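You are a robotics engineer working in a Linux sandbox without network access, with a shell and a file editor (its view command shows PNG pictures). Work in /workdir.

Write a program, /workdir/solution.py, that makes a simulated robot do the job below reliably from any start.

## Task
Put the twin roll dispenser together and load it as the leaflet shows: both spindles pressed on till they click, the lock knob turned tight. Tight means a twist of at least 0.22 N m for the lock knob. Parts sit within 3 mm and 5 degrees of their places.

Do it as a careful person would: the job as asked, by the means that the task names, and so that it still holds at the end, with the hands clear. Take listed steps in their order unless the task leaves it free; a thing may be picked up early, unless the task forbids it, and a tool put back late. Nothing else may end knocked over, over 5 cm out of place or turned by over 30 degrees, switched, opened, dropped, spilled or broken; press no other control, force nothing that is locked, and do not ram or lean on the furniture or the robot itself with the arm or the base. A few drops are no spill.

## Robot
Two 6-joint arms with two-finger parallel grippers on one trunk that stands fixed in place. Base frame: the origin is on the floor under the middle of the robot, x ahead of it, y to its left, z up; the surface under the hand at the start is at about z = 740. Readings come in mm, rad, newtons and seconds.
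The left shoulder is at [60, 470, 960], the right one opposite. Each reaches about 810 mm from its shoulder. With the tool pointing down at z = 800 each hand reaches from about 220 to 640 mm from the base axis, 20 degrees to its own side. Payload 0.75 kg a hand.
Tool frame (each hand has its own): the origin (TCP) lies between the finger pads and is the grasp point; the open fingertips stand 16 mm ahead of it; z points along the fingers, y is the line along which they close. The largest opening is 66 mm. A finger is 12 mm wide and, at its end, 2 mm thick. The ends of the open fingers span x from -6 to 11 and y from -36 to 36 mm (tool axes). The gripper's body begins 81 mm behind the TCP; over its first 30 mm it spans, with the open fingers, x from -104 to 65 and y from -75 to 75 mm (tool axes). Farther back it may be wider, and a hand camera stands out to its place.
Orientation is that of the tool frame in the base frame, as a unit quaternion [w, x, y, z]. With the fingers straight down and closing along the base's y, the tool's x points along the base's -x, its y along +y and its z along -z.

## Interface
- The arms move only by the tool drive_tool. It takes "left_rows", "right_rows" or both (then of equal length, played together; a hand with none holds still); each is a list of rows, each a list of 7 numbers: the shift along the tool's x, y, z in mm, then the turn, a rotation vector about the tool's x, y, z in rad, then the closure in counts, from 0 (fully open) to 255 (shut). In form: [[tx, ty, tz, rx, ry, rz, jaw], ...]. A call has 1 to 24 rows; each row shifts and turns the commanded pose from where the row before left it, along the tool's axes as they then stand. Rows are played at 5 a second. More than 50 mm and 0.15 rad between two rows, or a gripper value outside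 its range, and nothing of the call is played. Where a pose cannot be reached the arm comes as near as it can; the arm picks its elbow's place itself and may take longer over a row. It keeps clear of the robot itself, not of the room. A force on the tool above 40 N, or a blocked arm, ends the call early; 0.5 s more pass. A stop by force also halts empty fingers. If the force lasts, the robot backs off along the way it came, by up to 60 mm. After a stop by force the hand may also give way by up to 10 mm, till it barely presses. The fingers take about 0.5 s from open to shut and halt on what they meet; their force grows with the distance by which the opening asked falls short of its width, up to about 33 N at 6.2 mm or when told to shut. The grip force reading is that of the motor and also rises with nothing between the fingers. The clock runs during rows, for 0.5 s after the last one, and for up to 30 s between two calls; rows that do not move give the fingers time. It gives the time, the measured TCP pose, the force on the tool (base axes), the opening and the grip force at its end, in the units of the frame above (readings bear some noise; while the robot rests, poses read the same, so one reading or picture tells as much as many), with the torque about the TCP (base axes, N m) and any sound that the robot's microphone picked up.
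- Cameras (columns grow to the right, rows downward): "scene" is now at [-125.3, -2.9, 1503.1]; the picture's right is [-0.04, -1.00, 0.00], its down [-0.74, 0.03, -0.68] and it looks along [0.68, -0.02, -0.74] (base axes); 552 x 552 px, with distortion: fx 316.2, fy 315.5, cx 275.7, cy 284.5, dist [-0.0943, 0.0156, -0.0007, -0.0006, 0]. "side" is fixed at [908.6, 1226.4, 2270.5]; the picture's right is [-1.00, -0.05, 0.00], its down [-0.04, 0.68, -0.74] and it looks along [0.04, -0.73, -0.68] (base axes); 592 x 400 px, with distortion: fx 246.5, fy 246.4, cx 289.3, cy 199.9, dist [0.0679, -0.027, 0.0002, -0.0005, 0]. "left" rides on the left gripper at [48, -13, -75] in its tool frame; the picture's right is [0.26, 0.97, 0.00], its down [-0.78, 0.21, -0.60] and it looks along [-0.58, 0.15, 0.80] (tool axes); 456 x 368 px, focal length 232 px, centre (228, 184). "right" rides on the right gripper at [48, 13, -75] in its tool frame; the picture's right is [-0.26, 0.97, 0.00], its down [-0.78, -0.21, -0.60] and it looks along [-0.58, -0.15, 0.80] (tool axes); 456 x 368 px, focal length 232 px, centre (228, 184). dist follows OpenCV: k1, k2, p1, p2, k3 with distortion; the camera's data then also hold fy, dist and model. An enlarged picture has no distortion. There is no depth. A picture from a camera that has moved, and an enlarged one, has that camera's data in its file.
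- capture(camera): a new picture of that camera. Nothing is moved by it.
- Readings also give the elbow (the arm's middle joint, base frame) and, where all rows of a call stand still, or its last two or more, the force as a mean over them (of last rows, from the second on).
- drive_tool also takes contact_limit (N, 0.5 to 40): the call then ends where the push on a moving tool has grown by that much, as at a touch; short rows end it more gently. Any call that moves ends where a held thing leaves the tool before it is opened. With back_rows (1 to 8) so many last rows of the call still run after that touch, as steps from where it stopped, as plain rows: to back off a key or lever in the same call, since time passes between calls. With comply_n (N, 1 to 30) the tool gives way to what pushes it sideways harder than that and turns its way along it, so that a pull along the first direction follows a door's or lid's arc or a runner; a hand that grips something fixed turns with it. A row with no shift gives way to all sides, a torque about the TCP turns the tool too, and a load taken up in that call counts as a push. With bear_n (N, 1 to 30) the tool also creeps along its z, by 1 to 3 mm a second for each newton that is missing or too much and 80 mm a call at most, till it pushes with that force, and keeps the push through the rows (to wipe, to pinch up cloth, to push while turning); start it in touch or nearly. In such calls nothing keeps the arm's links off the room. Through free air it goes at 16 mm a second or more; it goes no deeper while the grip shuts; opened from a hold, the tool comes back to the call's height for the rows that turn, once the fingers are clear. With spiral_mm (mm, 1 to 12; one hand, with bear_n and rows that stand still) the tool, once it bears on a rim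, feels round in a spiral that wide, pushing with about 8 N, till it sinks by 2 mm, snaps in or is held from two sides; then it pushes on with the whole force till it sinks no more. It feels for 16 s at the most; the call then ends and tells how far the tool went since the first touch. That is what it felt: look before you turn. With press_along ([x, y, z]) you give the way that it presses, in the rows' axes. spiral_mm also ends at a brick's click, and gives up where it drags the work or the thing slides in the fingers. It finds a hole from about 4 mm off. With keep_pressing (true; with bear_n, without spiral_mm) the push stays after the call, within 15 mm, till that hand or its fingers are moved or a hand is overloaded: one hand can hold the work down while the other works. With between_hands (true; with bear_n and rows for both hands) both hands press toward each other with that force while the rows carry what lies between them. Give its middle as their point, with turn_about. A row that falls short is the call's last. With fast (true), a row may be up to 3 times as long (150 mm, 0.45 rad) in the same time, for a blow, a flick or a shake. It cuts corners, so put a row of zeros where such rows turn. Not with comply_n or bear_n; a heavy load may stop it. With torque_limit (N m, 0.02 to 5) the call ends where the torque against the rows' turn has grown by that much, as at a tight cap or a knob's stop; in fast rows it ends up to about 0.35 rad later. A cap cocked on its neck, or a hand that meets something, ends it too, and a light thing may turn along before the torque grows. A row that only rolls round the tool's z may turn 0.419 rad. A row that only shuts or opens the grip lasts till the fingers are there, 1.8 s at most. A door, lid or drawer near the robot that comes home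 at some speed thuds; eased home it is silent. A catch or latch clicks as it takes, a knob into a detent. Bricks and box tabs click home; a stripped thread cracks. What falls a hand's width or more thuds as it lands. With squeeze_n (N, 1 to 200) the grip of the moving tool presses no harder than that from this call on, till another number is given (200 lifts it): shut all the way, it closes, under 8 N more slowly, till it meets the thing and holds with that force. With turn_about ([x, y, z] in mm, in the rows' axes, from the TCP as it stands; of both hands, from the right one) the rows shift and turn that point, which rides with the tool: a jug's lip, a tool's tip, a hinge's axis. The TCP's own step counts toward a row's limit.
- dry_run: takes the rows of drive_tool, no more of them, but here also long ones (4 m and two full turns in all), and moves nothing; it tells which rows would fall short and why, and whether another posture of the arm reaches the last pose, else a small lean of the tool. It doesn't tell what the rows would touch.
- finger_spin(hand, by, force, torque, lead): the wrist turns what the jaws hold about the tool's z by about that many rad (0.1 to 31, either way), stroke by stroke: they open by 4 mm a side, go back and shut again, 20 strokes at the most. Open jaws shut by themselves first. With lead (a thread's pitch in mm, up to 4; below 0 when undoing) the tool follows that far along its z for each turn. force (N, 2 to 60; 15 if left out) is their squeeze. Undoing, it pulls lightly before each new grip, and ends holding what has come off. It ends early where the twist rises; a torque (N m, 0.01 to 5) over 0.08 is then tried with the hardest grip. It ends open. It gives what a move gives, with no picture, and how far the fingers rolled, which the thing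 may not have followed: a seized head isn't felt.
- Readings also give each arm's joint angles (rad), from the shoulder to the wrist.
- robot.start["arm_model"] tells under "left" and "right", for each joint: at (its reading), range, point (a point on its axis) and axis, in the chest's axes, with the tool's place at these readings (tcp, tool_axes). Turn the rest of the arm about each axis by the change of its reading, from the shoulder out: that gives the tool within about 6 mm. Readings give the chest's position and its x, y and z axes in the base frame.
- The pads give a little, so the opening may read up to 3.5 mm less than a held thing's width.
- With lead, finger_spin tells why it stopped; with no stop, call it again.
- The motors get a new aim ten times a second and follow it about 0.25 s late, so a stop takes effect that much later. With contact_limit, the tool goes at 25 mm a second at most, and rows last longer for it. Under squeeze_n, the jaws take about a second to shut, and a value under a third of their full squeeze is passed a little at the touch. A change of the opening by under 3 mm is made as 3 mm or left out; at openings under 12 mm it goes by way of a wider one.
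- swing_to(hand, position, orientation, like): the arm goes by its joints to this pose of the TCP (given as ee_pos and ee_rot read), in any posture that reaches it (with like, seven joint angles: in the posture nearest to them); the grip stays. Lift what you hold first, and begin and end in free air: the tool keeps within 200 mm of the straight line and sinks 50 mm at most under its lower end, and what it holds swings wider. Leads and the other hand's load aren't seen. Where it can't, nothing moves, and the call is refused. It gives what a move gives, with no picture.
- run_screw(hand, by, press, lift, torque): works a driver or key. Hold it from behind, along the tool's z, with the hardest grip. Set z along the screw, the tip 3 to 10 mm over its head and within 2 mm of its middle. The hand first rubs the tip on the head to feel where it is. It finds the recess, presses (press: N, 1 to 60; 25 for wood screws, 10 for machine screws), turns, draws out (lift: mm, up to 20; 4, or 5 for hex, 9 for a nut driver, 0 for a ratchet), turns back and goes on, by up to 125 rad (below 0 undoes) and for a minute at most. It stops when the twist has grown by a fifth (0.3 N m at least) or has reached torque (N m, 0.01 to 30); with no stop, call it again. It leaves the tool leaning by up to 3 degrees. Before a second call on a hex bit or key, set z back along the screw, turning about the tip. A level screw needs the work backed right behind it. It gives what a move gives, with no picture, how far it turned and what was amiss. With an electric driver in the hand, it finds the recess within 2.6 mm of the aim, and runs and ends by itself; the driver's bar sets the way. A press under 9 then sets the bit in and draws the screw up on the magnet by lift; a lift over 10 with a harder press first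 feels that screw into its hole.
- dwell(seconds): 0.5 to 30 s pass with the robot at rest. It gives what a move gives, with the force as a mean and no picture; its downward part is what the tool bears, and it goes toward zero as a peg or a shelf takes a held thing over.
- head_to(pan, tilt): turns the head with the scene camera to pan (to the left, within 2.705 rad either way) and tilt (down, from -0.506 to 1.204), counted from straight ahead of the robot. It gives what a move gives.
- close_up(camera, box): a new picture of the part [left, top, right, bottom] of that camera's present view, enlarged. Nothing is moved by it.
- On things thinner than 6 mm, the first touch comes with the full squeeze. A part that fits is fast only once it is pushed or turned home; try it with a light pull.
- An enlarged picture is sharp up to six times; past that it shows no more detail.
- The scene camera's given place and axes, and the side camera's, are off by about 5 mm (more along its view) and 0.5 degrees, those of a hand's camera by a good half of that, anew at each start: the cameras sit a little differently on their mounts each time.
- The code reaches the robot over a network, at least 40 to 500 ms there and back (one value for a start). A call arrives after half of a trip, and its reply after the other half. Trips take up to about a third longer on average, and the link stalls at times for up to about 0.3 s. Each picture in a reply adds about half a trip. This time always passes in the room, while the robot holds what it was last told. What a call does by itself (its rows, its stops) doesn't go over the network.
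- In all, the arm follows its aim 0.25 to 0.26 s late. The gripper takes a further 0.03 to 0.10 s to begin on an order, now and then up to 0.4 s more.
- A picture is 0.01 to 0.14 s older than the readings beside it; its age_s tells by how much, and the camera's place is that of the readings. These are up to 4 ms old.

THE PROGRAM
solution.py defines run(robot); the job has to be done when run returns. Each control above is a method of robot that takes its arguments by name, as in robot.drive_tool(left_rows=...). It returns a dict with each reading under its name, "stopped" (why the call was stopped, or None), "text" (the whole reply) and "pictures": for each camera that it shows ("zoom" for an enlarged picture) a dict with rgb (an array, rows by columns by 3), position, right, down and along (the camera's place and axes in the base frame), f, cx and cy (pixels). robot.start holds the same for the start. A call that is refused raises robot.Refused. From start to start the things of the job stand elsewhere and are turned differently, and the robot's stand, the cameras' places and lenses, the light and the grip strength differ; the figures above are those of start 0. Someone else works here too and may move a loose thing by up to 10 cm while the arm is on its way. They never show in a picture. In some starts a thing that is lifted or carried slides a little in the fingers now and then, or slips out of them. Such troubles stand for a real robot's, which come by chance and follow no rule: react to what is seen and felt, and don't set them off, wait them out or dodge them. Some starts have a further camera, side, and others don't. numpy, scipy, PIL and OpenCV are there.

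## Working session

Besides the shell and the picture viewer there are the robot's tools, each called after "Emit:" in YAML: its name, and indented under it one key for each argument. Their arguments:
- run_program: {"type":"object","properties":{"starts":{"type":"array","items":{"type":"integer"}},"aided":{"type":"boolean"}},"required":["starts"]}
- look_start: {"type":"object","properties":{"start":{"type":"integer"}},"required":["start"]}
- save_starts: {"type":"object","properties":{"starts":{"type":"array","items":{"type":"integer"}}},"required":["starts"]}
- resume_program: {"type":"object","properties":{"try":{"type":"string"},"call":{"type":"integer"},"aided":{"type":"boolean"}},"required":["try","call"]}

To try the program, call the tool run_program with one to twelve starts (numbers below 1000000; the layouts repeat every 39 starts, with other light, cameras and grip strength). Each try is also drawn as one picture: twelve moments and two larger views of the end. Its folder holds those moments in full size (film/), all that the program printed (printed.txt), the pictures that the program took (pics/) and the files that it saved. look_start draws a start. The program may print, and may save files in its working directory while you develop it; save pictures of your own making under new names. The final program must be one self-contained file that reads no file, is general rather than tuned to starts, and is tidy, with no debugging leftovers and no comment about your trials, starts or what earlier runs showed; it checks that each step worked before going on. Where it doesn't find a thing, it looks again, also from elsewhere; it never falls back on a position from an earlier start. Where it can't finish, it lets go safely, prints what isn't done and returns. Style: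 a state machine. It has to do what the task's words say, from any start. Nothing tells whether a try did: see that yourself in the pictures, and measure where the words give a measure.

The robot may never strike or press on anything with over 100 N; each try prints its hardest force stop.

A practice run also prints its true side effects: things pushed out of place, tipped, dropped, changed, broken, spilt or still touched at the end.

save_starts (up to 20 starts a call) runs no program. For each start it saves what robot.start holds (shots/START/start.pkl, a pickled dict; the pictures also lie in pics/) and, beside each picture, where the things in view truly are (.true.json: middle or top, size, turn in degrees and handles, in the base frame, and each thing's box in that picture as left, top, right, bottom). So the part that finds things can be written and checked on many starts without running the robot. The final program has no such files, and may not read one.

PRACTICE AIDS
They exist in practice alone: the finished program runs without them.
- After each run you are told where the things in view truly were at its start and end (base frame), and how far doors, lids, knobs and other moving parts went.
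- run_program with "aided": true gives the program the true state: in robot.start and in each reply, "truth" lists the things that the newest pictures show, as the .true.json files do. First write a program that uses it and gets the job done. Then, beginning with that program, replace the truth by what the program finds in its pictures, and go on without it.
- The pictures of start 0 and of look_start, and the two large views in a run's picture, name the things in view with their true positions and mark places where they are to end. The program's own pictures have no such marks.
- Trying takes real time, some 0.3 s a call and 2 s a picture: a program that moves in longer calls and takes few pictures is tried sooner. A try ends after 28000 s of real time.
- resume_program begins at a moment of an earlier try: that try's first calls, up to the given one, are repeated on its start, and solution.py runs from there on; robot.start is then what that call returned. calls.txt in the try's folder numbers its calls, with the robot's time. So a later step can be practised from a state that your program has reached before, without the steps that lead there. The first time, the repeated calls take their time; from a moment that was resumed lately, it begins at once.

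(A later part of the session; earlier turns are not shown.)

```bash
cd /workdir; cat src/70_job.py
```

```text
# ------------------------------------------------------------------ the job

# Postures for the calibration, for the right arm: x, y, z, then pitch, tilt and roll in degrees.
TOUR = ((340, -470, 960, 0, 0, 0), (330, -250, 1000, -15, 0, 0), (380, -80, 950, 0, 0, -69),
        (420, -130, 960, 22, 0, 75), (520, -300, 950, 15, 0, 143), (520, -440, 960, 0, 0, -143),
        (450, -540, 1000, -10, 0, 75), (400, -350, 950, 0, 22, 29), (420, -220, 950, 0, -22, -29),
        (470, -30, 960, 35, 0, 0))


def tour_posture(x, y, z, pitch, tilt, roll):
    facing = turn(Z, np.arctan2(*(np.array([x, y]) - shoulder("right")[:2])[::-1]))
    return joints_for("right", shift(x, y, z) @ facing @ turn(X, tilt * DEG) @ pointing(0, pitch * DEG, roll * DEG))


def around(points, margin):
    """Corners of a box around some points."""
    return np.array(list(itertools.product(*zip(points.min(0) - margin, points.max(0) + margin))))


def holds(hand, thing):
    """Whether the shut fingers stand as far apart as the thing is wide."""
    return max(HANDLING[thing.shape].width - 7, 1) < hand.width < HANDLING[thing.shape].width + 7


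class Job:
    """The state machine. Each state is a method that does its work and returns the next state.

    calibrate -> survey -> check -> choose -> approach -> grip -> transport -> align -> insert
    (-> press or tighten) -> release -> survey, until all seats are filled. search looks for a
    part that the survey does not show. A Trouble leads to recover, and too many to give_up.
    """

    MOST_SETBACKS = 20

    def __init__(self, robot):
        self.rig, self.bench, self.seats = Rig(robot), Bench(), leaflet()
        self.wood_tones, self.move, self.setbacks = {}, None, 0

    def run(self, state):
        while state:
            try:
                state = state()
            except Trouble as trouble:
                state = self.after(trouble)

    def after(self, trouble):
        print(f"Setback: {trouble}.")
        self.setbacks += 1
        return self.recover if self.setbacks < self.MOST_SETBACKS else self.give_up

    # -------- helpers

    @property
    def plate(self):
        return self.bench.one(PLATE)

    @property
    def empty(self):
        return [seat for seat in self.seats if not seat.part]

    def load_of(self, hand):
        return next((thing for thing in self.bench.things if thing.carrier is hand), None)

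    def travel(self, hand, pose):
        """Take a hand and what it holds over everything to a pose, or as low over it as is free."""
        load = self.load_of(hand)
        points = hand_points(hand.width)
        reliefs = [self.bench.relief(margin, without=load) for margin in (21, 9, 3)]
        if load:
            points = np.vstack([points, carry(inverse(hand.pose), skin(self.bench.with_riders(load), 16))])
            pose = shift(z=reliefs[0].depth(pose[None], points)[0] + 25) @ pose
        path = route(hand, hand.pose, pose, points, reliefs)
        if path is None:
            raise Trouble(f"there is no way for the {hand.side} hand")
        hand.follow(path)

    def park(self, hand):
        """Take a hand out of the scene camera's way; with a load it stays over the bench."""
        if self.load_of(hand):
            self.travel(hand, self.rig.calibration.tool(hand.side, hand.q * (0, 1, 1, 1, 1, 1)))
        elif abs(hand.q - PARKED).max() > 0.1:
            self.travel(hand, self.rig.calibration.tool(hand.side, PARKED))
            hand.swing(PARKED)

    def look(self, camera, points):
        view = self.rig.view(camera, points)
        return [sort_colours(view, self.wood_tones)] if view else []

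    def arms(self):
        return [body for hand in self.rig.hands.values() for body in hand.bodies("scene")]

    def hiding(self, thing):
        return self.bench.hiding(thing, self.arms())

    def goal(self, height=0.0):
        """The pose of the moved thing at some height over its goal."""
        return shift(z=height) @ (self.plate.pose if self.move.seat else UPRIGHT) @ self.move.goal

    def tool_at(self, height):
        return self.goal(height) @ inverse(self.move.thing.local)

    def height(self):
        return self.move.thing.middle[2] - carry(self.goal(), self.move.thing.shape.middle[None])[0, 2]

    def sink(self, height, pace):
        """Lower the held thing to a height over its goal; tells whether nothing held it up."""
        self.move.hand.go(self.tool_at(height), pace, free=False)
        self.confirm_hold()
        return self.height() < height + 4

    def feel_for_hole(self):
        hand = self.move.hand
        hand.drive([np.zeros(6)] * 2, bear_n=6, spiral_mm=5, press_along=(-hand.read_pose[2, :3]).tolist())
        hand.command = hand.read_pose

    def confirm_hold(self):
        if not holds(self.move.hand, self.move.thing):
            raise Trouble(f"the {self.move.thing.shape.name} is not in the hand")

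    def inspect(self):
        """Look where the plate is and how the held thing lies in the fingers."""
        move, hand, thing = self.move, self.move.hand, self.move.thing
        points = around(np.vstack([thing.points, self.plate.points]) if move.seat else thing.points, 12)
        views = self.look(hand.side, points) + self.look("scene", points)
        if move.seat:
            score = self.bench.track(self.plate, views, self.arms())
            if score is not None and score < SURE:
                raise Trouble("the back plate is no longer where it was")
        before, fits = thing.local, []
        for swing in (0, -12, 12, -24, 24):
            thing.local = turn(Y, swing * DEG) @ before
            fits.append((judge(thing, views, self.hiding(thing), IN_HAND, frame=hand.pose) or 0, thing.local))
            if fits[-1][0] > 0.6:
                break
        score, thing.local = max(fits, key=lambda entry: entry[0])
        if score < 0.4:
            thing.local = before
            raise Trouble(f"the {thing.shape.name} does not show in the hand")

    # -------- states

    def calibrate(self):
        """Fit the errors of the cameras and the arms to the grain of the bench."""
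        rig = self.rig
        for hand in rig.hands.values():
            hand.swing(PARKED)
        tiles = [rig.picture("scene", around(np.array([[x, y, TABLE]]), (125, 125, 0)))
                 for x in (370, 660) for y in range(-560, 561, 280)]
        given = picture_pose(tiles[0])
        grain = BenchMap([View("scene", tile, given) for tile in tiles])
        for side, hand in rig.hands.items():
            for stop in TOUR:
                hand.swing(tour_posture(*stop))
                picture = rig.picture(side)
                view = View(side, picture, picture_pose(picture))
                matches = grain.locate(view)
                if matches:
                    rig.calibration.add(view, picture_pose(picture), hand.q, matches, given)
            hand.swing(PARKED)
        rig.calibration.solve(given)
        return self.survey

    def survey(self):
        """With the arms out of the way, find where everything stands."""
        bench = self.bench
        for hand in self.rig.hands.values():
            self.park(hand)
        tiles = [self.rig.view("scene", around(np.array([[560, y, TABLE]]), (350, 190, 0)))
                 for y in (-185, 185, -555, 555)]
        view = sort_colours(BenchMap(tiles).view, self.wood_tones)
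        if not bench.top.any():
            bench.outline_top(view)
        bench.update(view, self.arms())
        return self.check if self.plate else self.search

    def check(self):
        """See that the part that was put on last sits in its place."""
        seat = self.move and self.move.seat
        if seat and seat.part:
            part = seat.part
            views = self.look("scene", around(np.vstack([part.points, self.plate.points]), 12))
            self.bench.track(self.plate, views, self.arms())
            seen = Thing(part.shape, part.pose)
            score = judge(seen, views, self.hiding(part), ANYHOW)
        return self.choose

    def search(self):
        """Look for missing parts from above, with the hand cameras."""
        raise Trouble("a part is missing")

    def choose(self):
        """Plan the next move: a part to its seat or to a stopover, or the plate into better reach."""
        if not self.empty:
            print("The dispenser is put together and loaded.")
            return None
        shape = self.empty[0].shape
        if not self.bench.loose(shape):
            return self.search
        self.move = next_move(self.rig, self.bench, self.empty)
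        if not self.move:
            raise Trouble(f"there is no way to fit the {shape.name}")
        return self.transport if self.move.thing.carrier else self.approach

    def approach(self):
        """Bring the open hand over the thing and see that it is still there."""
        move, hand, thing = self.move, self.move.hand, self.move.thing
        hand.jaw = hand.counts(HANDLING[thing.shape].opening)
        self.travel(hand, shift(z=PICK_HOVER) @ thing.pose @ move.grip)
        before = thing.middle
        score = self.bench.track(thing, self.look(hand.side, around(thing.points, 15)), hand.bodies(hand.side))
        if (score or 0) < SURE or length(thing.middle - before) > 10:
            raise Trouble(f"the {thing.shape.name} is no longer where it was")
        return self.grip

    def grip(self):
        """Lower the fingers around the thing, step by step in case they meet something, and shut them."""
        move, hand, thing = self.move, self.move.hand, self.move.thing
        way, pick = HANDLING[thing.shape], thing.pose @ move.grip
        hand.settle(shift(z=PICK_HOVER - 10) @ pick, 2.0)
        for height in (20, 4):
            hand.go(shift(z=height) @ pick, 8)
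            if hand.pose[2, 3] > pick[2, 3] + height + 6:
                raise Trouble(f"the fingers met something over the {thing.shape.name}")
        hand.settle(pick, 1.2)
        hand.open(0, squeeze_n=way.squeeze)
        self.confirm_hold()
        thing.put_on(hand)
        thing.local = shift(y=inverse(move.grip)[1, 3] - thing.local[1, 3]) @ thing.local
        hand.load = sum(other.shape.mass for other in self.bench.things if thing in (other, other.carrier))
        return self.transport

    def transport(self):
        """Carry the thing over everything until it is right above its goal."""
        move, hand = self.move, self.move.hand
        move.grip = inverse(move.thing.local)
        path = Planner(self.rig, self.bench, move.thing).carrying(move, hand.pose)
        if path is None:
            raise Trouble(f"there is no way to carry the {move.thing.shape.name}")
        above = length(path[:, :2, 3] - path[-1, :2, 3]) < 0.1
        hand.follow(path[:above.argmax() + 1])
        self.confirm_hold()
        return self.align

    def align(self):
        """Set the thing just over its goal by what the cameras show."""
        move, hand, thing = self.move, self.move.hand, self.move.thing
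        for _ in range(4):
            planned = self.tool_at(0)
            self.inspect()
            if length(carry(planned, FINGER.points) - carry(self.tool_at(0), FINGER.points)).max() > 12:
                return self.choose
            miss = length(thing.points - carry(self.goal(move.hover), thing.shape.points)).max()
            if self.height() > move.hover + 10:
                hand.go(self.tool_at(self.height()))
            hand.settle(self.tool_at(move.hover), 0.9 if move.seat else 3.0, thing.local[:3, 3])
            if miss < 3 or not move.seat:
                break
        return {SHUTTER: self.slot_in, KNOB: self.tighten}.get(thing.shape, self.enter) if move.seat else self.lower

    def enter(self):
        """Start the thing onto its peg, spindle or post, feeling for the way in where it catches."""
        if not self.sink(self.move.seat.mouth - 8, 4):
            self.feel_for_hole()
        return self.lower

    def lower(self):
        """Lower the thing to where it is let go, for as long as it gives way to a gentle push."""
        move = self.move
        floor = move.rise + 6 if move.rise else -2
        while (height := self.height()) > floor + 3:
            self.sink(max(height - 10, floor), 5)
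            if self.height() > height - 2:
                break
        return self.press if move.seat and move.thing.shape is SPINDLE else self.release

    def slot_in(self):
        """Dip the shutter's corner under the fingers into the slot, slide it to the slot's end and set it upright."""
        move, hand, mouth = self.move, self.move.hand, self.move.seat.mouth
        end = np.sign(inverse(move.thing.local)[0, 3])
        corner = shift(end * SHUTTER.high[0])

        def lead(inset, across, height, tilt):
            pose = self.goal(height) @ corner @ shift(-end * inset, across) @ turn(Y, end * tilt * DEG) @ inverse(corner)
            hand.go(pose @ inverse(move.thing.local), 2, free=False)
            return (inverse(self.goal() @ corner) @ move.thing.pose @ corner)[:3, 3]

        lead(4, 0, mouth + 3, 6)
        for across in (0, 0, 1.5, -1.5, 2.5, -2.5, 3.5, -3.5):
            _, across, height = lead(4, across, mouth - 3.5, 6)
            if height < mouth - 2:
                break
        else:
            raise Trouble("the shutter does not find its slot")
        along = lead(-4, across, mouth - 4, 6)[0]
        lead(-end * along - 1, across, mouth - 4, 0)
        move.goal = move.goal @ shift(along, across)
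        return self.lower

    def press(self):
        """Push a spindle down until it clicks."""
        hand = self.move.hand
        for force in range(14, 85, 7):
            hand.load = -force / 9.81
            reply = hand.go(self.tool_at(max(0, self.height() - 4)), 4, free=False)
            if "snap" in reply["text"] or reply["stopped"]:
                break
        hand.load = 0.0
        hand.go(self.tool_at(0), free=False)
        if "snap" not in reply["text"]:
            raise Trouble("the spindle did not click")
        return self.release

    def tighten(self):
        return self.release

    def release(self):
        move, hand, thing = self.move, self.move.hand, self.move.thing
        hand.load = 0.0
        hand.go(hand.pose, free=False)
        hand.open(HANDLING[thing.shape].opening)
        thing.put_on(self.plate if move.seat else None)
        thing.pose = self.goal()
        if move.seat:
            move.seat.part = thing
        return self.survey

    def recover(self):
        """Let go of what is not properly held, and take stock."""
        for hand in self.rig.hands.values():
            load = self.load_of(hand)
            if load and not holds(hand, load):
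                self.bench.put_down(load)
                hand.load = 0.0
            if self.move and hand is self.move.hand and not self.load_of(hand):
                hand.open(HANDLING[self.move.thing.shape].opening)
        return self.survey

    def give_up(self):
        print("Not done:", ", ".join(seat.shape.name for seat in self.empty))
        return None


def run(robot):
    job = Job(robot)
    job.run(job.calibrate)
```

```bash
cd /workdir; cat src/10_base.py src/20_view.py src/25_calib.py
```

```text
"""Put the twin roll dispenser together and load it as its leaflet shows.

The program is a state machine (see Job). It calibrates the cameras and the
arms on the grain of the bench, finds the parts, carries the back plate to a
spot within good reach and then fits the spindles, brake rings, rolls, shutter,
cover and lock knob. Every step is checked before the next one begins.

Lengths are in mm and angles in rad. A pose is a 4 x 4 matrix in the base frame.
"""
import functools
import itertools
from dataclasses import dataclass, field

import cv2
import numpy as np
from scipy.ndimage import gaussian_filter1d
from scipy.optimize import least_squares
from scipy.spatial import ConvexHull
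from scipy.spatial.transform import Rotation

TABLE = 740.0
DEG = np.pi / 180
X, Y, Z = 0, 1, 2


# ----------------------------------------------------------------- geometry

def turn(axis, angle):
    """Pose(s) turned about a coordinate axis."""
    angle = np.asarray(angle, float)
    pose = np.zeros(angle.shape + (4, 4))
    i, j = (axis + 1) % 3, (axis + 2) % 3
    pose[..., axis, axis] = pose[..., 3, 3] = 1
    pose[..., i, i] = pose[..., j, j] = np.cos(angle)
    pose[..., j, i] = np.sin(angle)
    pose[..., i, j] = -np.sin(angle)
    return pose


def shift(x=0.0, y=0.0, z=0.0):
    """Pose(s) shifted without a turn."""
    offset = np.stack(np.broadcast_arrays(x, y, z), -1)
    pose = np.broadcast_to(np.eye(4), offset.shape[:-1] + (4, 4)).copy()
    pose[..., :3, 3] = offset
    return pose


def make_pose(rotation, position):
    pose = np.eye(4)
    pose[:3, :3], pose[:3, 3] = rotation, position
    return pose


def nudge(step):
    """Pose from a shift and a rotation vector."""
    return make_pose(cv2.Rodrigues(np.asarray(step[3:], float))[0], step[:3])


def as_step(pose):
    """Shift and rotation vector of a pose."""
    return np.r_[pose[:3, 3], Rotation.from_matrix(pose[:3, :3]).as_rotvec()]


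def inverse(pose):
    return np.linalg.inv(pose)


def carry(pose, points):
    """Points (n, 3) taken along by pose(s)."""
    return points @ np.swapaxes(pose[..., :3, :3], -1, -2) + pose[..., None, :3, 3]


def length(vectors):
    return np.linalg.norm(vectors, axis=-1)


def unit(vectors):
    return vectors / np.maximum(length(vectors), 1e-9)[..., None]


def heading(pose):
    return np.arctan2(pose[..., 1, 0], pose[..., 0, 0])


def lean(pose):
    """Angle between a pose's z axis and the vertical."""
    return np.arccos(np.clip(pose[..., 2, 2], -1, 1))


def lies(pose):
    return 45 * DEG < lean(pose) < 135 * DEG


def wrap(angle):
    return (angle + np.pi) % (2 * np.pi) - np.pi


def pointing(yaw, pitch=0.0, roll=0.0):
    """Tool attitude: fingers down, leaning by pitch toward yaw, rolled about themselves."""
    return turn(Z, yaw) @ turn(Y, np.pi - np.asarray(pitch)) @ turn(Z, roll)


# --------------------------------------------------------------- kinematics

SIDES = {"left": -1.0, "right": 1.0}
UPPER_ARM = (59.55, 300.0)
FOREARM = 300.0
HAND = 199.7
JOINT_LOW = np.array([-1.5, -1.2, 0.42, -2.2, 0.26, -2.85])
JOINT_HIGH = np.array([1.5, 1.2, 2.75, 2.2, 2.10, 2.85])


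def shoulder(side):
    return np.array([60.0, -470.0 * SIDES[side], 960.0])


def link_poses(side, q):
    """Poses of the six links, each at its joint, and of the tool."""
    q, sign = np.asarray(q, float), SIDES[side]
    waist = shift(*shoulder(side)) @ turn(Z, sign * q[..., 0])
    upper = waist @ turn(Y, q[..., 1])
    elbow = upper @ shift(UPPER_ARM[0], 0, UPPER_ARM[1]) @ turn(Y, q[..., 2])
    fore = elbow @ shift(z=FOREARM) @ turn(Z, sign * q[..., 3])
    wrist = fore @ turn(Y, q[..., 4])
    hand = wrist @ turn(Z, sign * q[..., 5])
    return waist, upper, elbow, fore, wrist, hand, hand @ shift(z=HAND)


def tool_pose(side, q):
    return link_poses(side, q)[-1]


def joints_for(side, pose):
    """Elbow-up joint angles for tool pose(s); nan where the arm is too short."""
    sign = SIDES[side]
    wrist = pose[..., :3, 3] - HAND * pose[..., :3, 2] - shoulder(side)
    azimuth = np.arctan2(wrist[..., 1], wrist[..., 0])
    radius = length(wrist[..., :2])
    upper, crook = np.hypot(*UPPER_ARM), np.arctan2(*UPPER_ARM)
    cosine = (length(wrist) ** 2 - upper ** 2 - FOREARM ** 2) / (2 * upper * FOREARM)
    bend = np.arccos(np.where(abs(cosine) <= 1, cosine, np.nan))
    q1 = (np.arctan2(radius, wrist[..., 2]) - crook
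          - np.arctan2(FOREARM * np.sin(bend), upper + FOREARM * np.cos(bend)))
    rest = turn(Y, -(q1 + bend + crook)) @ turn(Z, -azimuth) @ pose
    return np.stack([sign * azimuth, q1, bend + crook,
                     sign * np.arctan2(rest[..., 1, 2], rest[..., 0, 2]),
                     np.arccos(np.clip(rest[..., 2, 2], -1, 1)),
                     sign * np.arctan2(rest[..., 2, 1], -rest[..., 2, 0])], -1)


def within_limits(q, slack=0.0):
    return ((q >= JOINT_LOW - slack) & (q <= JOINT_HIGH + slack)).all(-1)


def strain(q):
    """How awkward postures are: 0 well inside the joints' limits, inf beyond them."""
    room = np.minimum(q - JOINT_LOW, JOINT_HIGH - q)
    cost = np.square(np.maximum(1 - room / 0.35, 0)).sum(-1) + 0.15 * q[..., 3] ** 2
    return np.where(within_limits(q), cost, np.inf)


# -------------------------------------------------------------------- views

def picture_pose(picture):
    """The camera's pose as the robot gives it: x right, y down, z along the view."""
    u, _, v = np.linalg.svd(np.array([picture["right"], picture["down"], picture["along"]]).T)
    return make_pose(u @ v, picture["position"])


class View:
    """An undistorted picture together with its camera's pose."""

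    def __init__(self, camera, picture, pose):
        self.camera, self.pose = camera, pose
        self.rgb = np.ascontiguousarray(picture["rgb"][..., :3])
        self.f = picture["f"]
        self.centre = np.array([picture["cx"], picture["cy"]]) - 0.5
        self.size = np.array(self.rgb.shape[1::-1])
        self.colours = None

    @property
    def eye(self):
        return self.pose[:3, 3]

    def local(self, points):
        return (points - self.eye) @ self.pose[:3, :3]

    def project(self, points):
        local = self.local(points)
        return self.f * local[..., :2] / np.maximum(local[..., 2:], 1e-3) + self.centre

    def shows(self, pixels, border=0):
        return ((pixels >= border) & (pixels <= self.size - 1 - border)).all(-1)

    def rays(self, pixels):
        flat = (pixels - self.centre) / self.f
        return np.concatenate([flat, np.ones_like(flat[..., :1])], -1) @ self.pose[:3, :3].T


def hit_level(eye, rays, height):
    return eye + rays * (height - eye[2]) / rays[..., 2:]


def looks_wooden(rgb):
    return cv2.inRange(cv2.cvtColor(rgb, cv2.COLOR_RGB2HSV), (9, 45, 35), (28, 185, 255)) > 0


class BenchMap:
    """The bench top seen from above at 1 mm a pixel; rows run along x, columns along y."""

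    ORIGIN = np.array([150.0, -850.0])
    SHAPE = (800, 1700)
    PATCH = 18

    def __init__(self, views):
        self.rgb = np.zeros(self.SHAPE + (3,), np.uint8)
        self.seen = np.zeros(self.SHAPE, bool)
        grain, wood = np.zeros(self.SHAPE, np.float32), np.zeros(self.SHAPE, bool)
        for view in views:
            rgb, seen = self.flatten(view)
            new = seen & ~self.seen
            view_grain, view_wood = self.grain_of(rgb, seen)
            self.rgb[new], grain[new], wood[new] = rgb[new], view_grain[new], view_wood[new]
            self.seen |= seen
        self.grain, self.wood = grain, wood
        eye = views[0].eye
        cx, cy = (eye[:2] - self.ORIGIN)[::-1] + 0.5
        self.view = View("scene", {"rgb": self.rgb, "f": eye[2] - TABLE, "cx": cx, "cy": cy},
                         make_pose([[0, 1, 0], [1, 0, 0], [0, 0, -1]], eye))

    @classmethod
    def flatten(cls, view):
        """A view thrown onto the bench top, and where it reaches."""
        lens = np.array([[view.f, 0, view.centre[0]], [0, view.f, view.centre[1]], [0, 0, 1]])
        corner = np.r_[cls.ORIGIN, TABLE] - view.eye
        warp = lens @ view.pose[:3, :3].T @ np.c_[[0, 1, 0], [1, 0, 0], corner]
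        size, flags = cls.SHAPE[::-1], cv2.WARP_INVERSE_MAP
        rgb = cv2.warpPerspective(view.rgb, warp, size, flags=flags | cv2.INTER_LINEAR)
        inner = np.pad(np.ones(view.size[::-1] - 6, np.uint8), 3)
        seen = cv2.warpPerspective(inner, warp, size, flags=flags | cv2.INTER_NEAREST) > 0
        rows, columns = np.ogrid[:cls.SHAPE[0], :cls.SHAPE[1]]
        return rgb, seen & (warp[2, 0] * columns + warp[2, 1] * rows + warp[2, 2] > 0)

    @staticmethod
    def grain_of(rgb, seen):
        """Fine brightness pattern of the bare wood, and where bare wood shows."""
        wood = (looks_wooden(cv2.blur(rgb, (3, 3))) & seen).astype(np.uint8)
        square = np.ones((5, 5), np.uint8)
        wood = cv2.erode(cv2.morphologyEx(wood, cv2.MORPH_CLOSE, square), square)
        weight = wood.astype(np.float32)
        level = np.log(rgb.sum(2, dtype=np.float32) + 10) * weight
        fine, coarse = (cv2.GaussianBlur(level, (0, 0), s) / (cv2.GaussianBlur(weight, (0, 0), s) + 1e-6)
                        for s in (1.0, 4.0))
        return (fine - coarse) * weight, wood > 0

    def match(self, view, reach):
        """Pixels of a view and the bench points that they show, found by the grain."""
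        grain, wood = self.grain_of(*self.flatten(view))
        half, edge = self.PATCH, self.PATCH + reach
        whole = cv2.blur(wood.astype(np.float32), (2 * half + 1,) * 2) > 0.95
        spots = np.argwhere(whole[edge:-edge:12, edge:-edge:12]) * 12 + edge
        ground = np.c_[spots + self.ORIGIN, np.full(len(spots), TABLE)]
        spots = spots[length(ground - view.eye) < 2.0 * (view.eye[2] - TABLE)]
        shown, found = [], []
        for row, column in spots[::len(spots) // 160 + 1]:
            score = cv2.matchTemplate(
                self.grain[row - edge:row + edge + 1, column - edge:column + edge + 1],
                grain[row - half:row + half + 1, column - half:column + half + 1], cv2.TM_CCOEFF_NORMED)
            i, j = np.unravel_index(score.argmax(), score.shape)
            if score[i, j] > 0.6 and 0 < min(i, j) and max(i, j) < 2 * reach:
                offset = [i + peak_offset(*score[i - 1:i + 2, j]), j + peak_offset(*score[i, j - 1:j + 2])]
                shown.append([row, column])
                found.append(np.add([row, column], offset) - reach)
        if len(shown) < 40:
            return None
        shown, found = np.array(shown, float), np.array(found)
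        _, agree = cv2.findHomography(shown, found, cv2.RANSAC, 1.0 + reach / 20)
        if agree is None or agree.sum() < 40:
            return None
        shown, found = (np.c_[p + self.ORIGIN, np.full(len(p), TABLE)][agree.ravel() > 0]
                        for p in (shown, found))
        return view.project(shown), found

    def locate(self, view):
        """Correct a view's pose by the grain; gives the matches, or None."""
        matches = None
        for reach in (48, 6, 3):
            matches = self.match(view, reach)
            if matches is None:
                return None
            start = view.pose

            def misses(step):
                view.pose = start @ nudge(step)
                return (view.project(matches[1]) - matches[0]).ravel()

            misses(least_squares(misses, np.zeros(6), loss="soft_l1", f_scale=0.3,
                                 x_scale=[1, 1, 1, 0.005, 0.005, 0.005]).x)
        return matches


def peak_offset(before, top, after):
    """Where a parabola through three samples peaks, from the middle one."""
    return 0.5 * (before - after) / np.minimum(before - 2 * top + after, -1e-9)


# -------------------------------------------------------------- calibration

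class Calibration:
    """How far the cameras and the arms truly are from where they are read.

    The scene camera has a pose error. Each arm has a mount error, an offset in
    each joint and a pose error of its camera. All of them are fitted to the
    bench grain as the hand cameras see it from several postures.
    """

    SCENE_SPREAD = np.array([4, 4, 6, 0.008, 0.008, 0.008])
    ARM_SPREAD = np.array([4, 4, 4, 0.008, 0.008, 1e-4,
                           0.02, 0.015, 0.015, 0.04, 0.04, 0.04,
                           2.5, 2.5, 2.5, 0.004, 0.004, 0.004])

    def __init__(self):
        self.sightings = []
        self.adopt(np.zeros(42))

    def adopt(self, values):
        self.values = values
        self.scene = nudge(values[:6] * self.SCENE_SPREAD)
        self.mount, self.offsets, self.camera = {}, {}, {}
        for side, part in zip(SIDES, values[6:].reshape(2, -1) * self.ARM_SPREAD):
            place = shift(*shoulder(side))
            self.mount[side] = place @ nudge(part[:6]) @ inverse(place)
            self.offsets[side] = part[6:12]
            self.camera[side] = nudge(part[12:])

    def tool(self, side, q):
        """True tool pose(s) at read joint angles."""
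        return self.mount[side] @ tool_pose(side, q + self.offsets[side])

    def joints(self, side, pose):
        """Joint readings at which the tool truly has this pose."""
        return joints_for(side, inverse(self.mount[side]) @ pose) - self.offsets[side]

    def camera_pose(self, camera, given, q=None):
        """True pose of a camera whose pose is given as read."""
        if camera == "scene":
            return given @ self.scene
        return self.tool(camera, q) @ inverse(tool_pose(camera, q)) @ given @ self.camera[camera]

    def add(self, view, given, q, matches, scene_pose):
        """Note the grain matches of a hand view against a map drawn from scene_pose."""
        pixels, points = (m[::len(m) // 50 + 1] for m in matches)
        self.sightings.append((view.camera, q, inverse(tool_pose(view.camera, q)) @ given,
                               (pixels - view.centre) / view.f, carry(inverse(scene_pose), points)))

    def solve(self, scene_given):
        """Fit all errors to the sightings; gives what is left of them, in pixels."""
        def misses(values):
            self.adopt(values)
            scene = self.camera_pose("scene", scene_given)
            out = [values]
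            for side, q, on_tool, flat, rays in self.sightings:
                points = hit_level(scene[:3, 3], rays @ scene[:3, :3].T, TABLE)
                local = carry(inverse(self.tool(side, q) @ on_tool @ self.camera[side]), points)
                out.append(((local[:, :2] / local[:, 2:] - flat) * 500).ravel())
            return np.concatenate(out)

        fit = least_squares(misses, self.values, max_nfev=5)
        fit = least_squares(misses, fit.x, loss="soft_l1", f_scale=2.0, max_nfev=4)
        return np.median(abs(misses(fit.x)[42:])) / 2
```

```bash
cd /workdir; cat src/30_hand.py src/40_shapes.py
```

```text
# -------------------------------------------------------------------- hands

class Trouble(Exception):
    """A move did not go as planned; the job takes stock before it goes on."""


def joint_loads(side, q, load):
    """Torques (N m) that the arm's weight and a load (kg) put on the joints."""
    links = link_poses(side, q)
    masses = ((1, 0.8, (42, 0, 210)), (2, 0.6, (0, 0, 150)), (4, 0.9, (0, 0, 90)), (5, load, (0, 0, HAND)))
    torques = np.zeros(np.shape(q))
    for joint, axis in ((1, Y), (2, Y), (3, Z), (4, Y)):
        link = links[joint]
        direction = link[..., :3, axis] * (SIDES[side] if axis == Z else 1)
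        for carrier, mass, centre in masses:
            if carrier >= joint:
                arm = carry(links[carrier], np.array([centre]))[..., 0, :] - link[..., :3, 3]
                torques[..., joint] -= 0.00981 * mass * np.cross(direction, arm)[..., 2]
    return torques


def between(start, end, steps):
    """Poses along the straight way from one pose to another, without the first."""
    spin = as_step(inverse(start) @ end)[3:]
    return np.array([make_pose(start[:3, :3] @ cv2.Rodrigues(spin * t)[0],
                               start[:3, 3] + t * (end[:3, 3] - start[:3, 3]))
                     for t in np.arange(1, steps + 1) / steps])


class Hand:
    """One arm with its gripper, steered to true poses in spite of its soft joints.

    A joint rests short of its command by a sag that grows with its torque and by
    a band of friction on the side that it came from. The commands lead by both,
    and what is left over is learnt from move to move.
    """

    SAG = np.array([0, 2.8, 2.6, 3.0, 3.0, 0]) / 1000
    BAND = np.array([1.0, 3.0, 2.0, 1.2, 1.5, 1.5]) / 1000
    BAND_PER_TORQUE = np.array([0, 1.25, 1.2, 0, 0, 0]) / 1000
    OPENING = 66.0

    def __init__(self, rig, side):
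        self.rig, self.side = rig, side
        self.read(rig.robot.start)
        self.command = self.read_pose
        self.ways, self.extra_sag, self.extra_band = np.zeros((3, 6))
        self.jaw, self.load = 0, 0.0

    def read(self, reply):
        w, x, y, z = reply[self.side + "_ee_rot"]
        self.read_pose = make_pose(Rotation.from_quat([x, y, z, w]).as_matrix(), reply[self.side + "_ee_pos"])
        self.q = joints_for(self.side, self.read_pose)
        if np.isnan(self.q).any():
            self.q = np.delete(reply[self.side + "_joint angles"], 2)
        self.width = reply[self.side + "_grip_width"]

    @property
    def pose(self):
        return self.rig.calibration.tool(self.side, self.q)

    def bodies(self, camera):
        """What of this arm may hide things from a camera."""
        bodies = [(self.pose @ pose, solid) for pose, solid in gripper_bodies(self.width)]
        if camera == self.side:
            return bodies[:2]
        return bodies + [(link, ARM_LINK) for link in link_poses(self.side, self.q)[1:3]]

    def joints(self, poses):
        q = self.rig.calibration.joints(self.side, poses)
        if np.isnan(q).any():
            raise Trouble(f"the {self.side} arm does not reach")
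        return q

    def commands(self, path):
        """Commanded poses that take the joints along a path."""
        ways = []
        for step in np.diff(np.vstack([self.q, path]), axis=0):
            self.ways = np.where(abs(step) > 1e-3, np.sign(step), self.ways)
            ways.append(self.ways)
        torques = joint_loads(self.side, path, self.load)
        band = self.BAND + self.BAND_PER_TORQUE * abs(torques) + self.extra_band
        return tool_pose(self.side, path - self.SAG * torques + self.extra_sag + np.array(ways) * band)

    def learn(self, target):
        miss = np.clip(target - self.q, -0.012, 0.012)
        self.extra_sag = np.clip(self.extra_sag + 0.6 * miss, -0.03, 0.03)
        self.extra_band = np.clip(self.extra_band + 0.08 * miss * self.ways, -self.BAND, 2 * self.BAND)

    def drive(self, rows, **options):
        """Play rows of six numbers at the present jaw; gives the last reply."""
        rows = [[*map(float, row), self.jaw] for row in rows]
        for first in range(0, len(rows), 24):
            reply = self.rig.act("drive_tool", **{self.side + "_rows": rows[first:first + 24]}, **options)
            if reply["stopped"]:
                self.command = self.read_pose
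                break
        return reply

    def follow(self, poses, free=True, **options):
        """Take the tool through true poses. In free air a stop is trouble."""
        path = self.joints(poses)
        rows = []
        for command in self.commands(path):
            step = as_step(inverse(self.command) @ command)
            parts = int(max(length(step[:3]) / 48, length(step[3:]) / 0.145)) + 1
            for pose in between(self.command, command, parts):
                rows.append(as_step(inverse(self.command) @ pose))
                self.command = pose
        reply = self.drive(rows + [np.zeros(6)] * 2, **options)
        if free and reply["stopped"]:
            raise Trouble(f"the {self.side} hand was stopped: {reply['stopped']}")
        if free and length(self.pose[:3, 3] - poses[-1, :3, 3]) > 30:
            self.command = self.read_pose
            raise Trouble(f"the {self.side} hand did not get to its aim")
        if free:
            self.learn(path[-1])
        return reply

    def go(self, pose, pace=20.0, **options):
        """Move straight to a true pose, by pace mm a row at most."""
        step = as_step(inverse(self.pose) @ pose)
        steps = int(max(length(step[:3]) / pace, length(step[3:]) / 0.1)) + 2
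        return self.follow(between(self.pose, pose, steps), **options)

    def settle(self, pose, tolerance=0.6, point=(0, 0, 0)):
        """Go to a pose and correct until a point of the tool is within the tolerance."""
        point = np.array([point], float)
        for _ in range(5):
            miss = (carry(pose, point) - carry(self.pose, point))[0]
            if length(as_step(inverse(self.pose) @ pose)[3:]) > 0.008:
                self.go(pose)
            elif length(miss * [1, 1, 0.4]) > tolerance:
                self.go(shift(*miss) @ self.pose)
            else:
                break

    def swing(self, q):
        """Go by the joints to a posture."""
        self.command = self.commands(np.array([q]))[0]
        x, y, z, w = Rotation.from_matrix(self.command[:3, :3]).as_quat()
        reply = self.rig.act("swing_to", hand=self.side, position=self.command[:3, 3].tolist(),
                             orientation=[w, x, y, z], like=np.insert(q, 2, 0).tolist())
        if reply["stopped"]:
            self.command = self.read_pose
            raise Trouble(f"the {self.side} arm was stopped: {reply['stopped']}")

    def counts(self, width):
        return int(round(255 * (1 - width / self.OPENING)))

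    def open(self, width, **options):
        self.jaw = self.counts(width)
        return self.drive([np.zeros(6)] * 2, **options)


class Rig:
    """The robot with its calibration: both hands and the cameras."""

    def __init__(self, robot):
        self.robot, self.calibration = robot, Calibration()
        self.hands = {side: Hand(self, side) for side in SIDES}
        self.lenses = {camera: dict(robot.start["pictures"][camera]) for camera in ("scene", *SIDES)}
        self.mounts = {side: inverse(hand.read_pose) @ picture_pose(self.lenses[side])
                       for side, hand in self.hands.items()}

    def act(self, control, **arguments):
        try:
            reply = getattr(self.robot, control)(**arguments)
        except self.robot.Refused as refusal:
            raise Trouble(f"{control} was refused: {refusal}") from None
        for hand in self.hands.values():
            hand.read(reply)
        return reply

    def camera_pose(self, camera, picture=None):
        """True pose of a camera, now or when it took a picture."""
        if camera == "scene":
            return self.calibration.camera_pose(camera, picture_pose(picture or self.lenses[camera]))
        hand = self.hands[camera]
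        given = picture_pose(picture) if picture else hand.read_pose @ self.mounts[camera]
        return self.calibration.camera_pose(camera, given, hand.q)

    def picture(self, camera, points=None):
        """A hand camera's whole picture, or any camera's enlarged one around some points."""
        if points is None:
            return self.robot.capture(camera=camera)["pictures"][camera]
        lens = self.lenses[camera]
        size = np.array(lens["rgb"].shape[1::-1])
        local = carry(inverse(self.camera_pose(camera)), np.asarray(points, float))
        local[:, 2] = np.maximum(local[:, 2], 0.58 * length(local[:, :2]))
        matrix = np.array([[lens["f"], 0, lens["cx"]], [0, lens.get("fy", lens["f"]), lens["cy"]], [0, 0, 1]])
        pixels = cv2.projectPoints(local, np.zeros(3), np.zeros(3), matrix,
                                   np.array(lens.get("dist", np.zeros(5))))[0][:, 0]
        low, high = np.clip(pixels.min(0), 0, size), np.clip(pixels.max(0), 0, size)
        if (high - low).min() < 1:
            return None
        extent = size * np.clip(((high - low) / size).max(), 0.17, 1)
        corner = np.clip((low + high - extent) / 2, 0, size - extent)
        box = np.round(np.r_[corner, corner + extent]).astype(int).tolist()
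        return self.robot.close_up(camera=camera, box=box)["pictures"]["zoom"]

    def view(self, camera, points=None):
        picture = self.picture(camera, points)
        return picture and View(camera, picture, self.camera_pose(camera, picture))


# ------------------------------------------------------------------- shapes

class Solid:
    """A convex body, given by its corners."""

    def __init__(self, points):
        hull = ConvexHull(points)
        self.points = hull.points[hull.vertices]
        self.faces = np.unique(hull.equations.round(3), axis=0)
        self.middle = self.points.mean(0)
        self.radius = length(self.points - self.middle).max()

    def entry(self, eye, rays):
        """How far each unit ray from the eye goes before it enters; inf if it misses or starts inside."""
        entry = np.full(len(rays), np.inf)
        near = length(np.cross(rays, self.middle - eye)) < self.radius
        if near.any() and (self.faces @ np.r_[eye, 1]).max() > 0:
            rate = rays[near] @ self.faces[:, :3].T + 1e-9
            crossing = -(self.faces @ np.r_[eye, 1]) / rate
            enter = np.where(rate < 0, crossing, 0).max(1)
            entry[near] = np.where(enter < np.where(rate > 0, crossing, np.inf).min(1), enter, np.inf)
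        return entry


def circle(radius, z, x=0.0, y=0.0, sides=36):
    angle = np.arange(sides) * 2 * np.pi / sides
    return np.c_[x + radius * np.cos(angle), y + radius * np.sin(angle), np.full(sides, z)]


def box(xs, ys, zs):
    return Solid(list(itertools.product(xs, ys, zs)))


def lathe(*profile, x=0.0, sides=36):
    """A round body through the (radius, z) points of a profile."""
    return Solid(np.vstack([circle(radius, z, x, sides=sides) for radius, z in profile]))


def rounded(half_x, half_y, *profile, xs=(-1, 1), ys=(-1, 1)):
    """A body over some corners of a rectangle, rounded off by the (radius, z) points of a profile."""
    return Solid(np.vstack([circle(radius, z, i * half_x, j * half_y, 16)
                            for i in xs for j in ys for radius, z in profile]))


def rectangle(xs, ys, z):
    return np.array([[xs[i], ys[j], z] for i, j in ((0, 0), (1, 0), (1, 1), (0, 1))], float)


def along_loop(loop, spacing):
    """Points spaced along a closed polygon, and its direction at each."""
    sides = np.roll(loop, -1, 0) - loop
    ends = np.cumsum(length(sides))
    count = int(ends[-1] / spacing) + 4
    places = (np.arange(count) + 0.5) * ends[-1] / count
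    side = np.searchsorted(ends, places)
    direction = unit(sides)[side]
    return loop[side] + sides[side] - direction * (ends[side] - places)[:, None], direction


UPRIGHT = np.eye(4)


@dataclass(eq=False)
class Shape:
    """A kind of thing, with its origin in the middle of its underside.

    holes are the mouths of dark openings, counterclockwise as seen from outside;
    period is the turn about z after which it looks the same (0 if it is round);
    rests are the ways in which it can stand or lie on the bench.
    """
    name: str
    solids: list
    holes: list = field(default_factory=list)
    period: float = 0.0
    mass: float = 0.03
    rests: tuple = (UPRIGHT,)

    def __post_init__(self):
        self.points = np.vstack([solid.points for solid in self.solids])
        self.low, self.high = self.points.min(0), self.points.max(0)
        self.middle = (self.low + self.high) / 2


PEG_X, FLOOR, POST_TOP = 64.0, 4.0, 143.0
SLOT = np.array([46.0, -61.5, FLOOR])
LYING = shift(-52, 0, 18) @ turn(Y, np.pi / 2)
COVER_WALL = ((7, 0), (7, 113), (5, 115))

PLATE = Shape(
    "back plate",
    [rounded(121, 69, (5.2, 0), (7, 3), (7, 13.7)), box((7, 85), (-67, -56), (13, 17.6)),
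     lathe((6, 13), (6, 114), sides=16), lathe((3.8, 114), (3.8, POST_TOP), sides=16),
     *(lathe((6, 13), (6, 20), x=x, sides=16) for x in (-PEG_X, PEG_X))],
    [rectangle((10, 82), (-63.8, -59.0), 17.6)], period=2 * np.pi, mass=0.27)
SPINDLE = Shape(
    "spindle", [lathe((18.1, 0), (18.1, 95.5), (13, 104))], [circle(7.3, 0)[::-1]], mass=0.08,
    rests=(LYING, UPRIGHT, shift(z=104) @ turn(Y, np.pi)))
RING = Shape("brake ring", [lathe((28, 0), (28, 9.3), (27, 10))], [circle(18.8, 9.3)], mass=0.02)
ROLL = Shape("roll", [lathe((23, 0), (52, 4), (52, 94.5), (23, 98), sides=48)], [circle(22.6, 98)], mass=0.12)
SHUTTER = Shape("shutter", [box((-35.5, 35.5), (-2, 2), (0, 90))], period=np.pi, rests=(shift(z=8),))
BLOCK = Shape("slotted block", [box((-45, 45), (-25, 25), (0, 28))], period=np.pi)
COVER = Shape(
    "cover",
    [rounded(117, 65, (7, 97), *COVER_WALL[1:]), rounded(117, 65, *COVER_WALL, ys=(1,)),
     *(rounded(117, 65, *COVER_WALL, xs=(side,)) for side in (-1, 1)),
     *(box((side * 82, side * 117), (-72, -69), (0, 97)) for side in (-1, 1)), lathe((21, 115), (21, 131))],
    [circle(4.5, 131)], period=2 * np.pi, mass=0.25)
KNOB = Shape(
    "lock knob",
    [Solid([[17.9 * np.cos(a), 17.9 * np.sin(a), z] for z in (8, 21.4)
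            for a in np.add.outer(np.arange(6) * 60, (-7, 7)).ravel() * DEG]), lathe((11, 0), (11, 8))],
    period=np.pi / 3, mass=0.02)

# A finger as it stands when shut, by its x range and thickness at some z; then the gripper's body.
FINGER = Solid([[x, y, z] for z, xs, thickness in ((16, (-2, 10), 2), (-29, (-10, 23), 21), (-81, (-22, 34), 21))
                for x in xs for y in (0, thickness)])
GRIPPER = (box((-25, 35), (-75, 75), (-110, -81)), box((-35, 35), (-32, 32), (-235, -105)),
           box((-112, -62), (-24, 24), (-150, -95)), box((-62, -35), (-24, 24), (-150, -115)),
           box((42, 68), (-26, 26), (-96, -68)))
ARM_LINK = box((-35, 35), (-35, 35), (-30, 330))


def gripper_bodies(width):
    """Poses in the tool frame and solids of a gripper that is open by this width."""
    fingers = [(np.diag([1, side, 1, 1]) @ shift(y=width / 2), FINGER) for side in (-1, 1)]
    return fingers + [(UPRIGHT, solid) for solid in GRIPPER]


def skin(bodies, spacing):
    """Points spread over the outsides of some bodies."""
    points = []
    for pose, solid in bodies:
        low, high = solid.points.min(0), solid.points.max(0)
        counts = np.ceil((high - low) / spacing).astype(int) + 1
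        grid = np.stack(np.meshgrid(*map(np.linspace, low, high, counts)), -1).reshape(-1, 3)
        depth = (grid @ solid.faces[:, :3].T + solid.faces[:, 3]).max(1)
        points.append(carry(pose, np.vstack([solid.points, grid[(depth < 0.5) & (depth > -0.7 * spacing)]])))
    return np.vstack(points)


class Thing:
    """A shape at a pose. With a carrier (a hand or the plate) it rides along with that.

    companions are bodies, in the thing's own frame, that always go with it and hide parts of it.
    """

    def __init__(self, shape, pose, companions=()):
        self.shape, self.local, self.carrier, self.companions = shape, pose, None, list(companions)

    @property
    def pose(self):
        return self.local if self.carrier is None else self.carrier.pose @ self.local

    @pose.setter
    def pose(self, pose):
        self.local = pose if self.carrier is None else inverse(self.carrier.pose) @ pose

    def put_on(self, carrier):
        pose, self.carrier = self.pose, carrier
        self.pose = pose

    @property
    def middle(self):
        return carry(self.pose, self.shape.middle[None])[0]

    @property
    def points(self):
        return carry(self.pose, self.shape.points)

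    @property
    def bodies(self):
        pose = self.pose
        return [(pose, solid) for solid in self.shape.solids]


def bodies_of(things):
    return [body for thing in things for body in thing.bodies]
```

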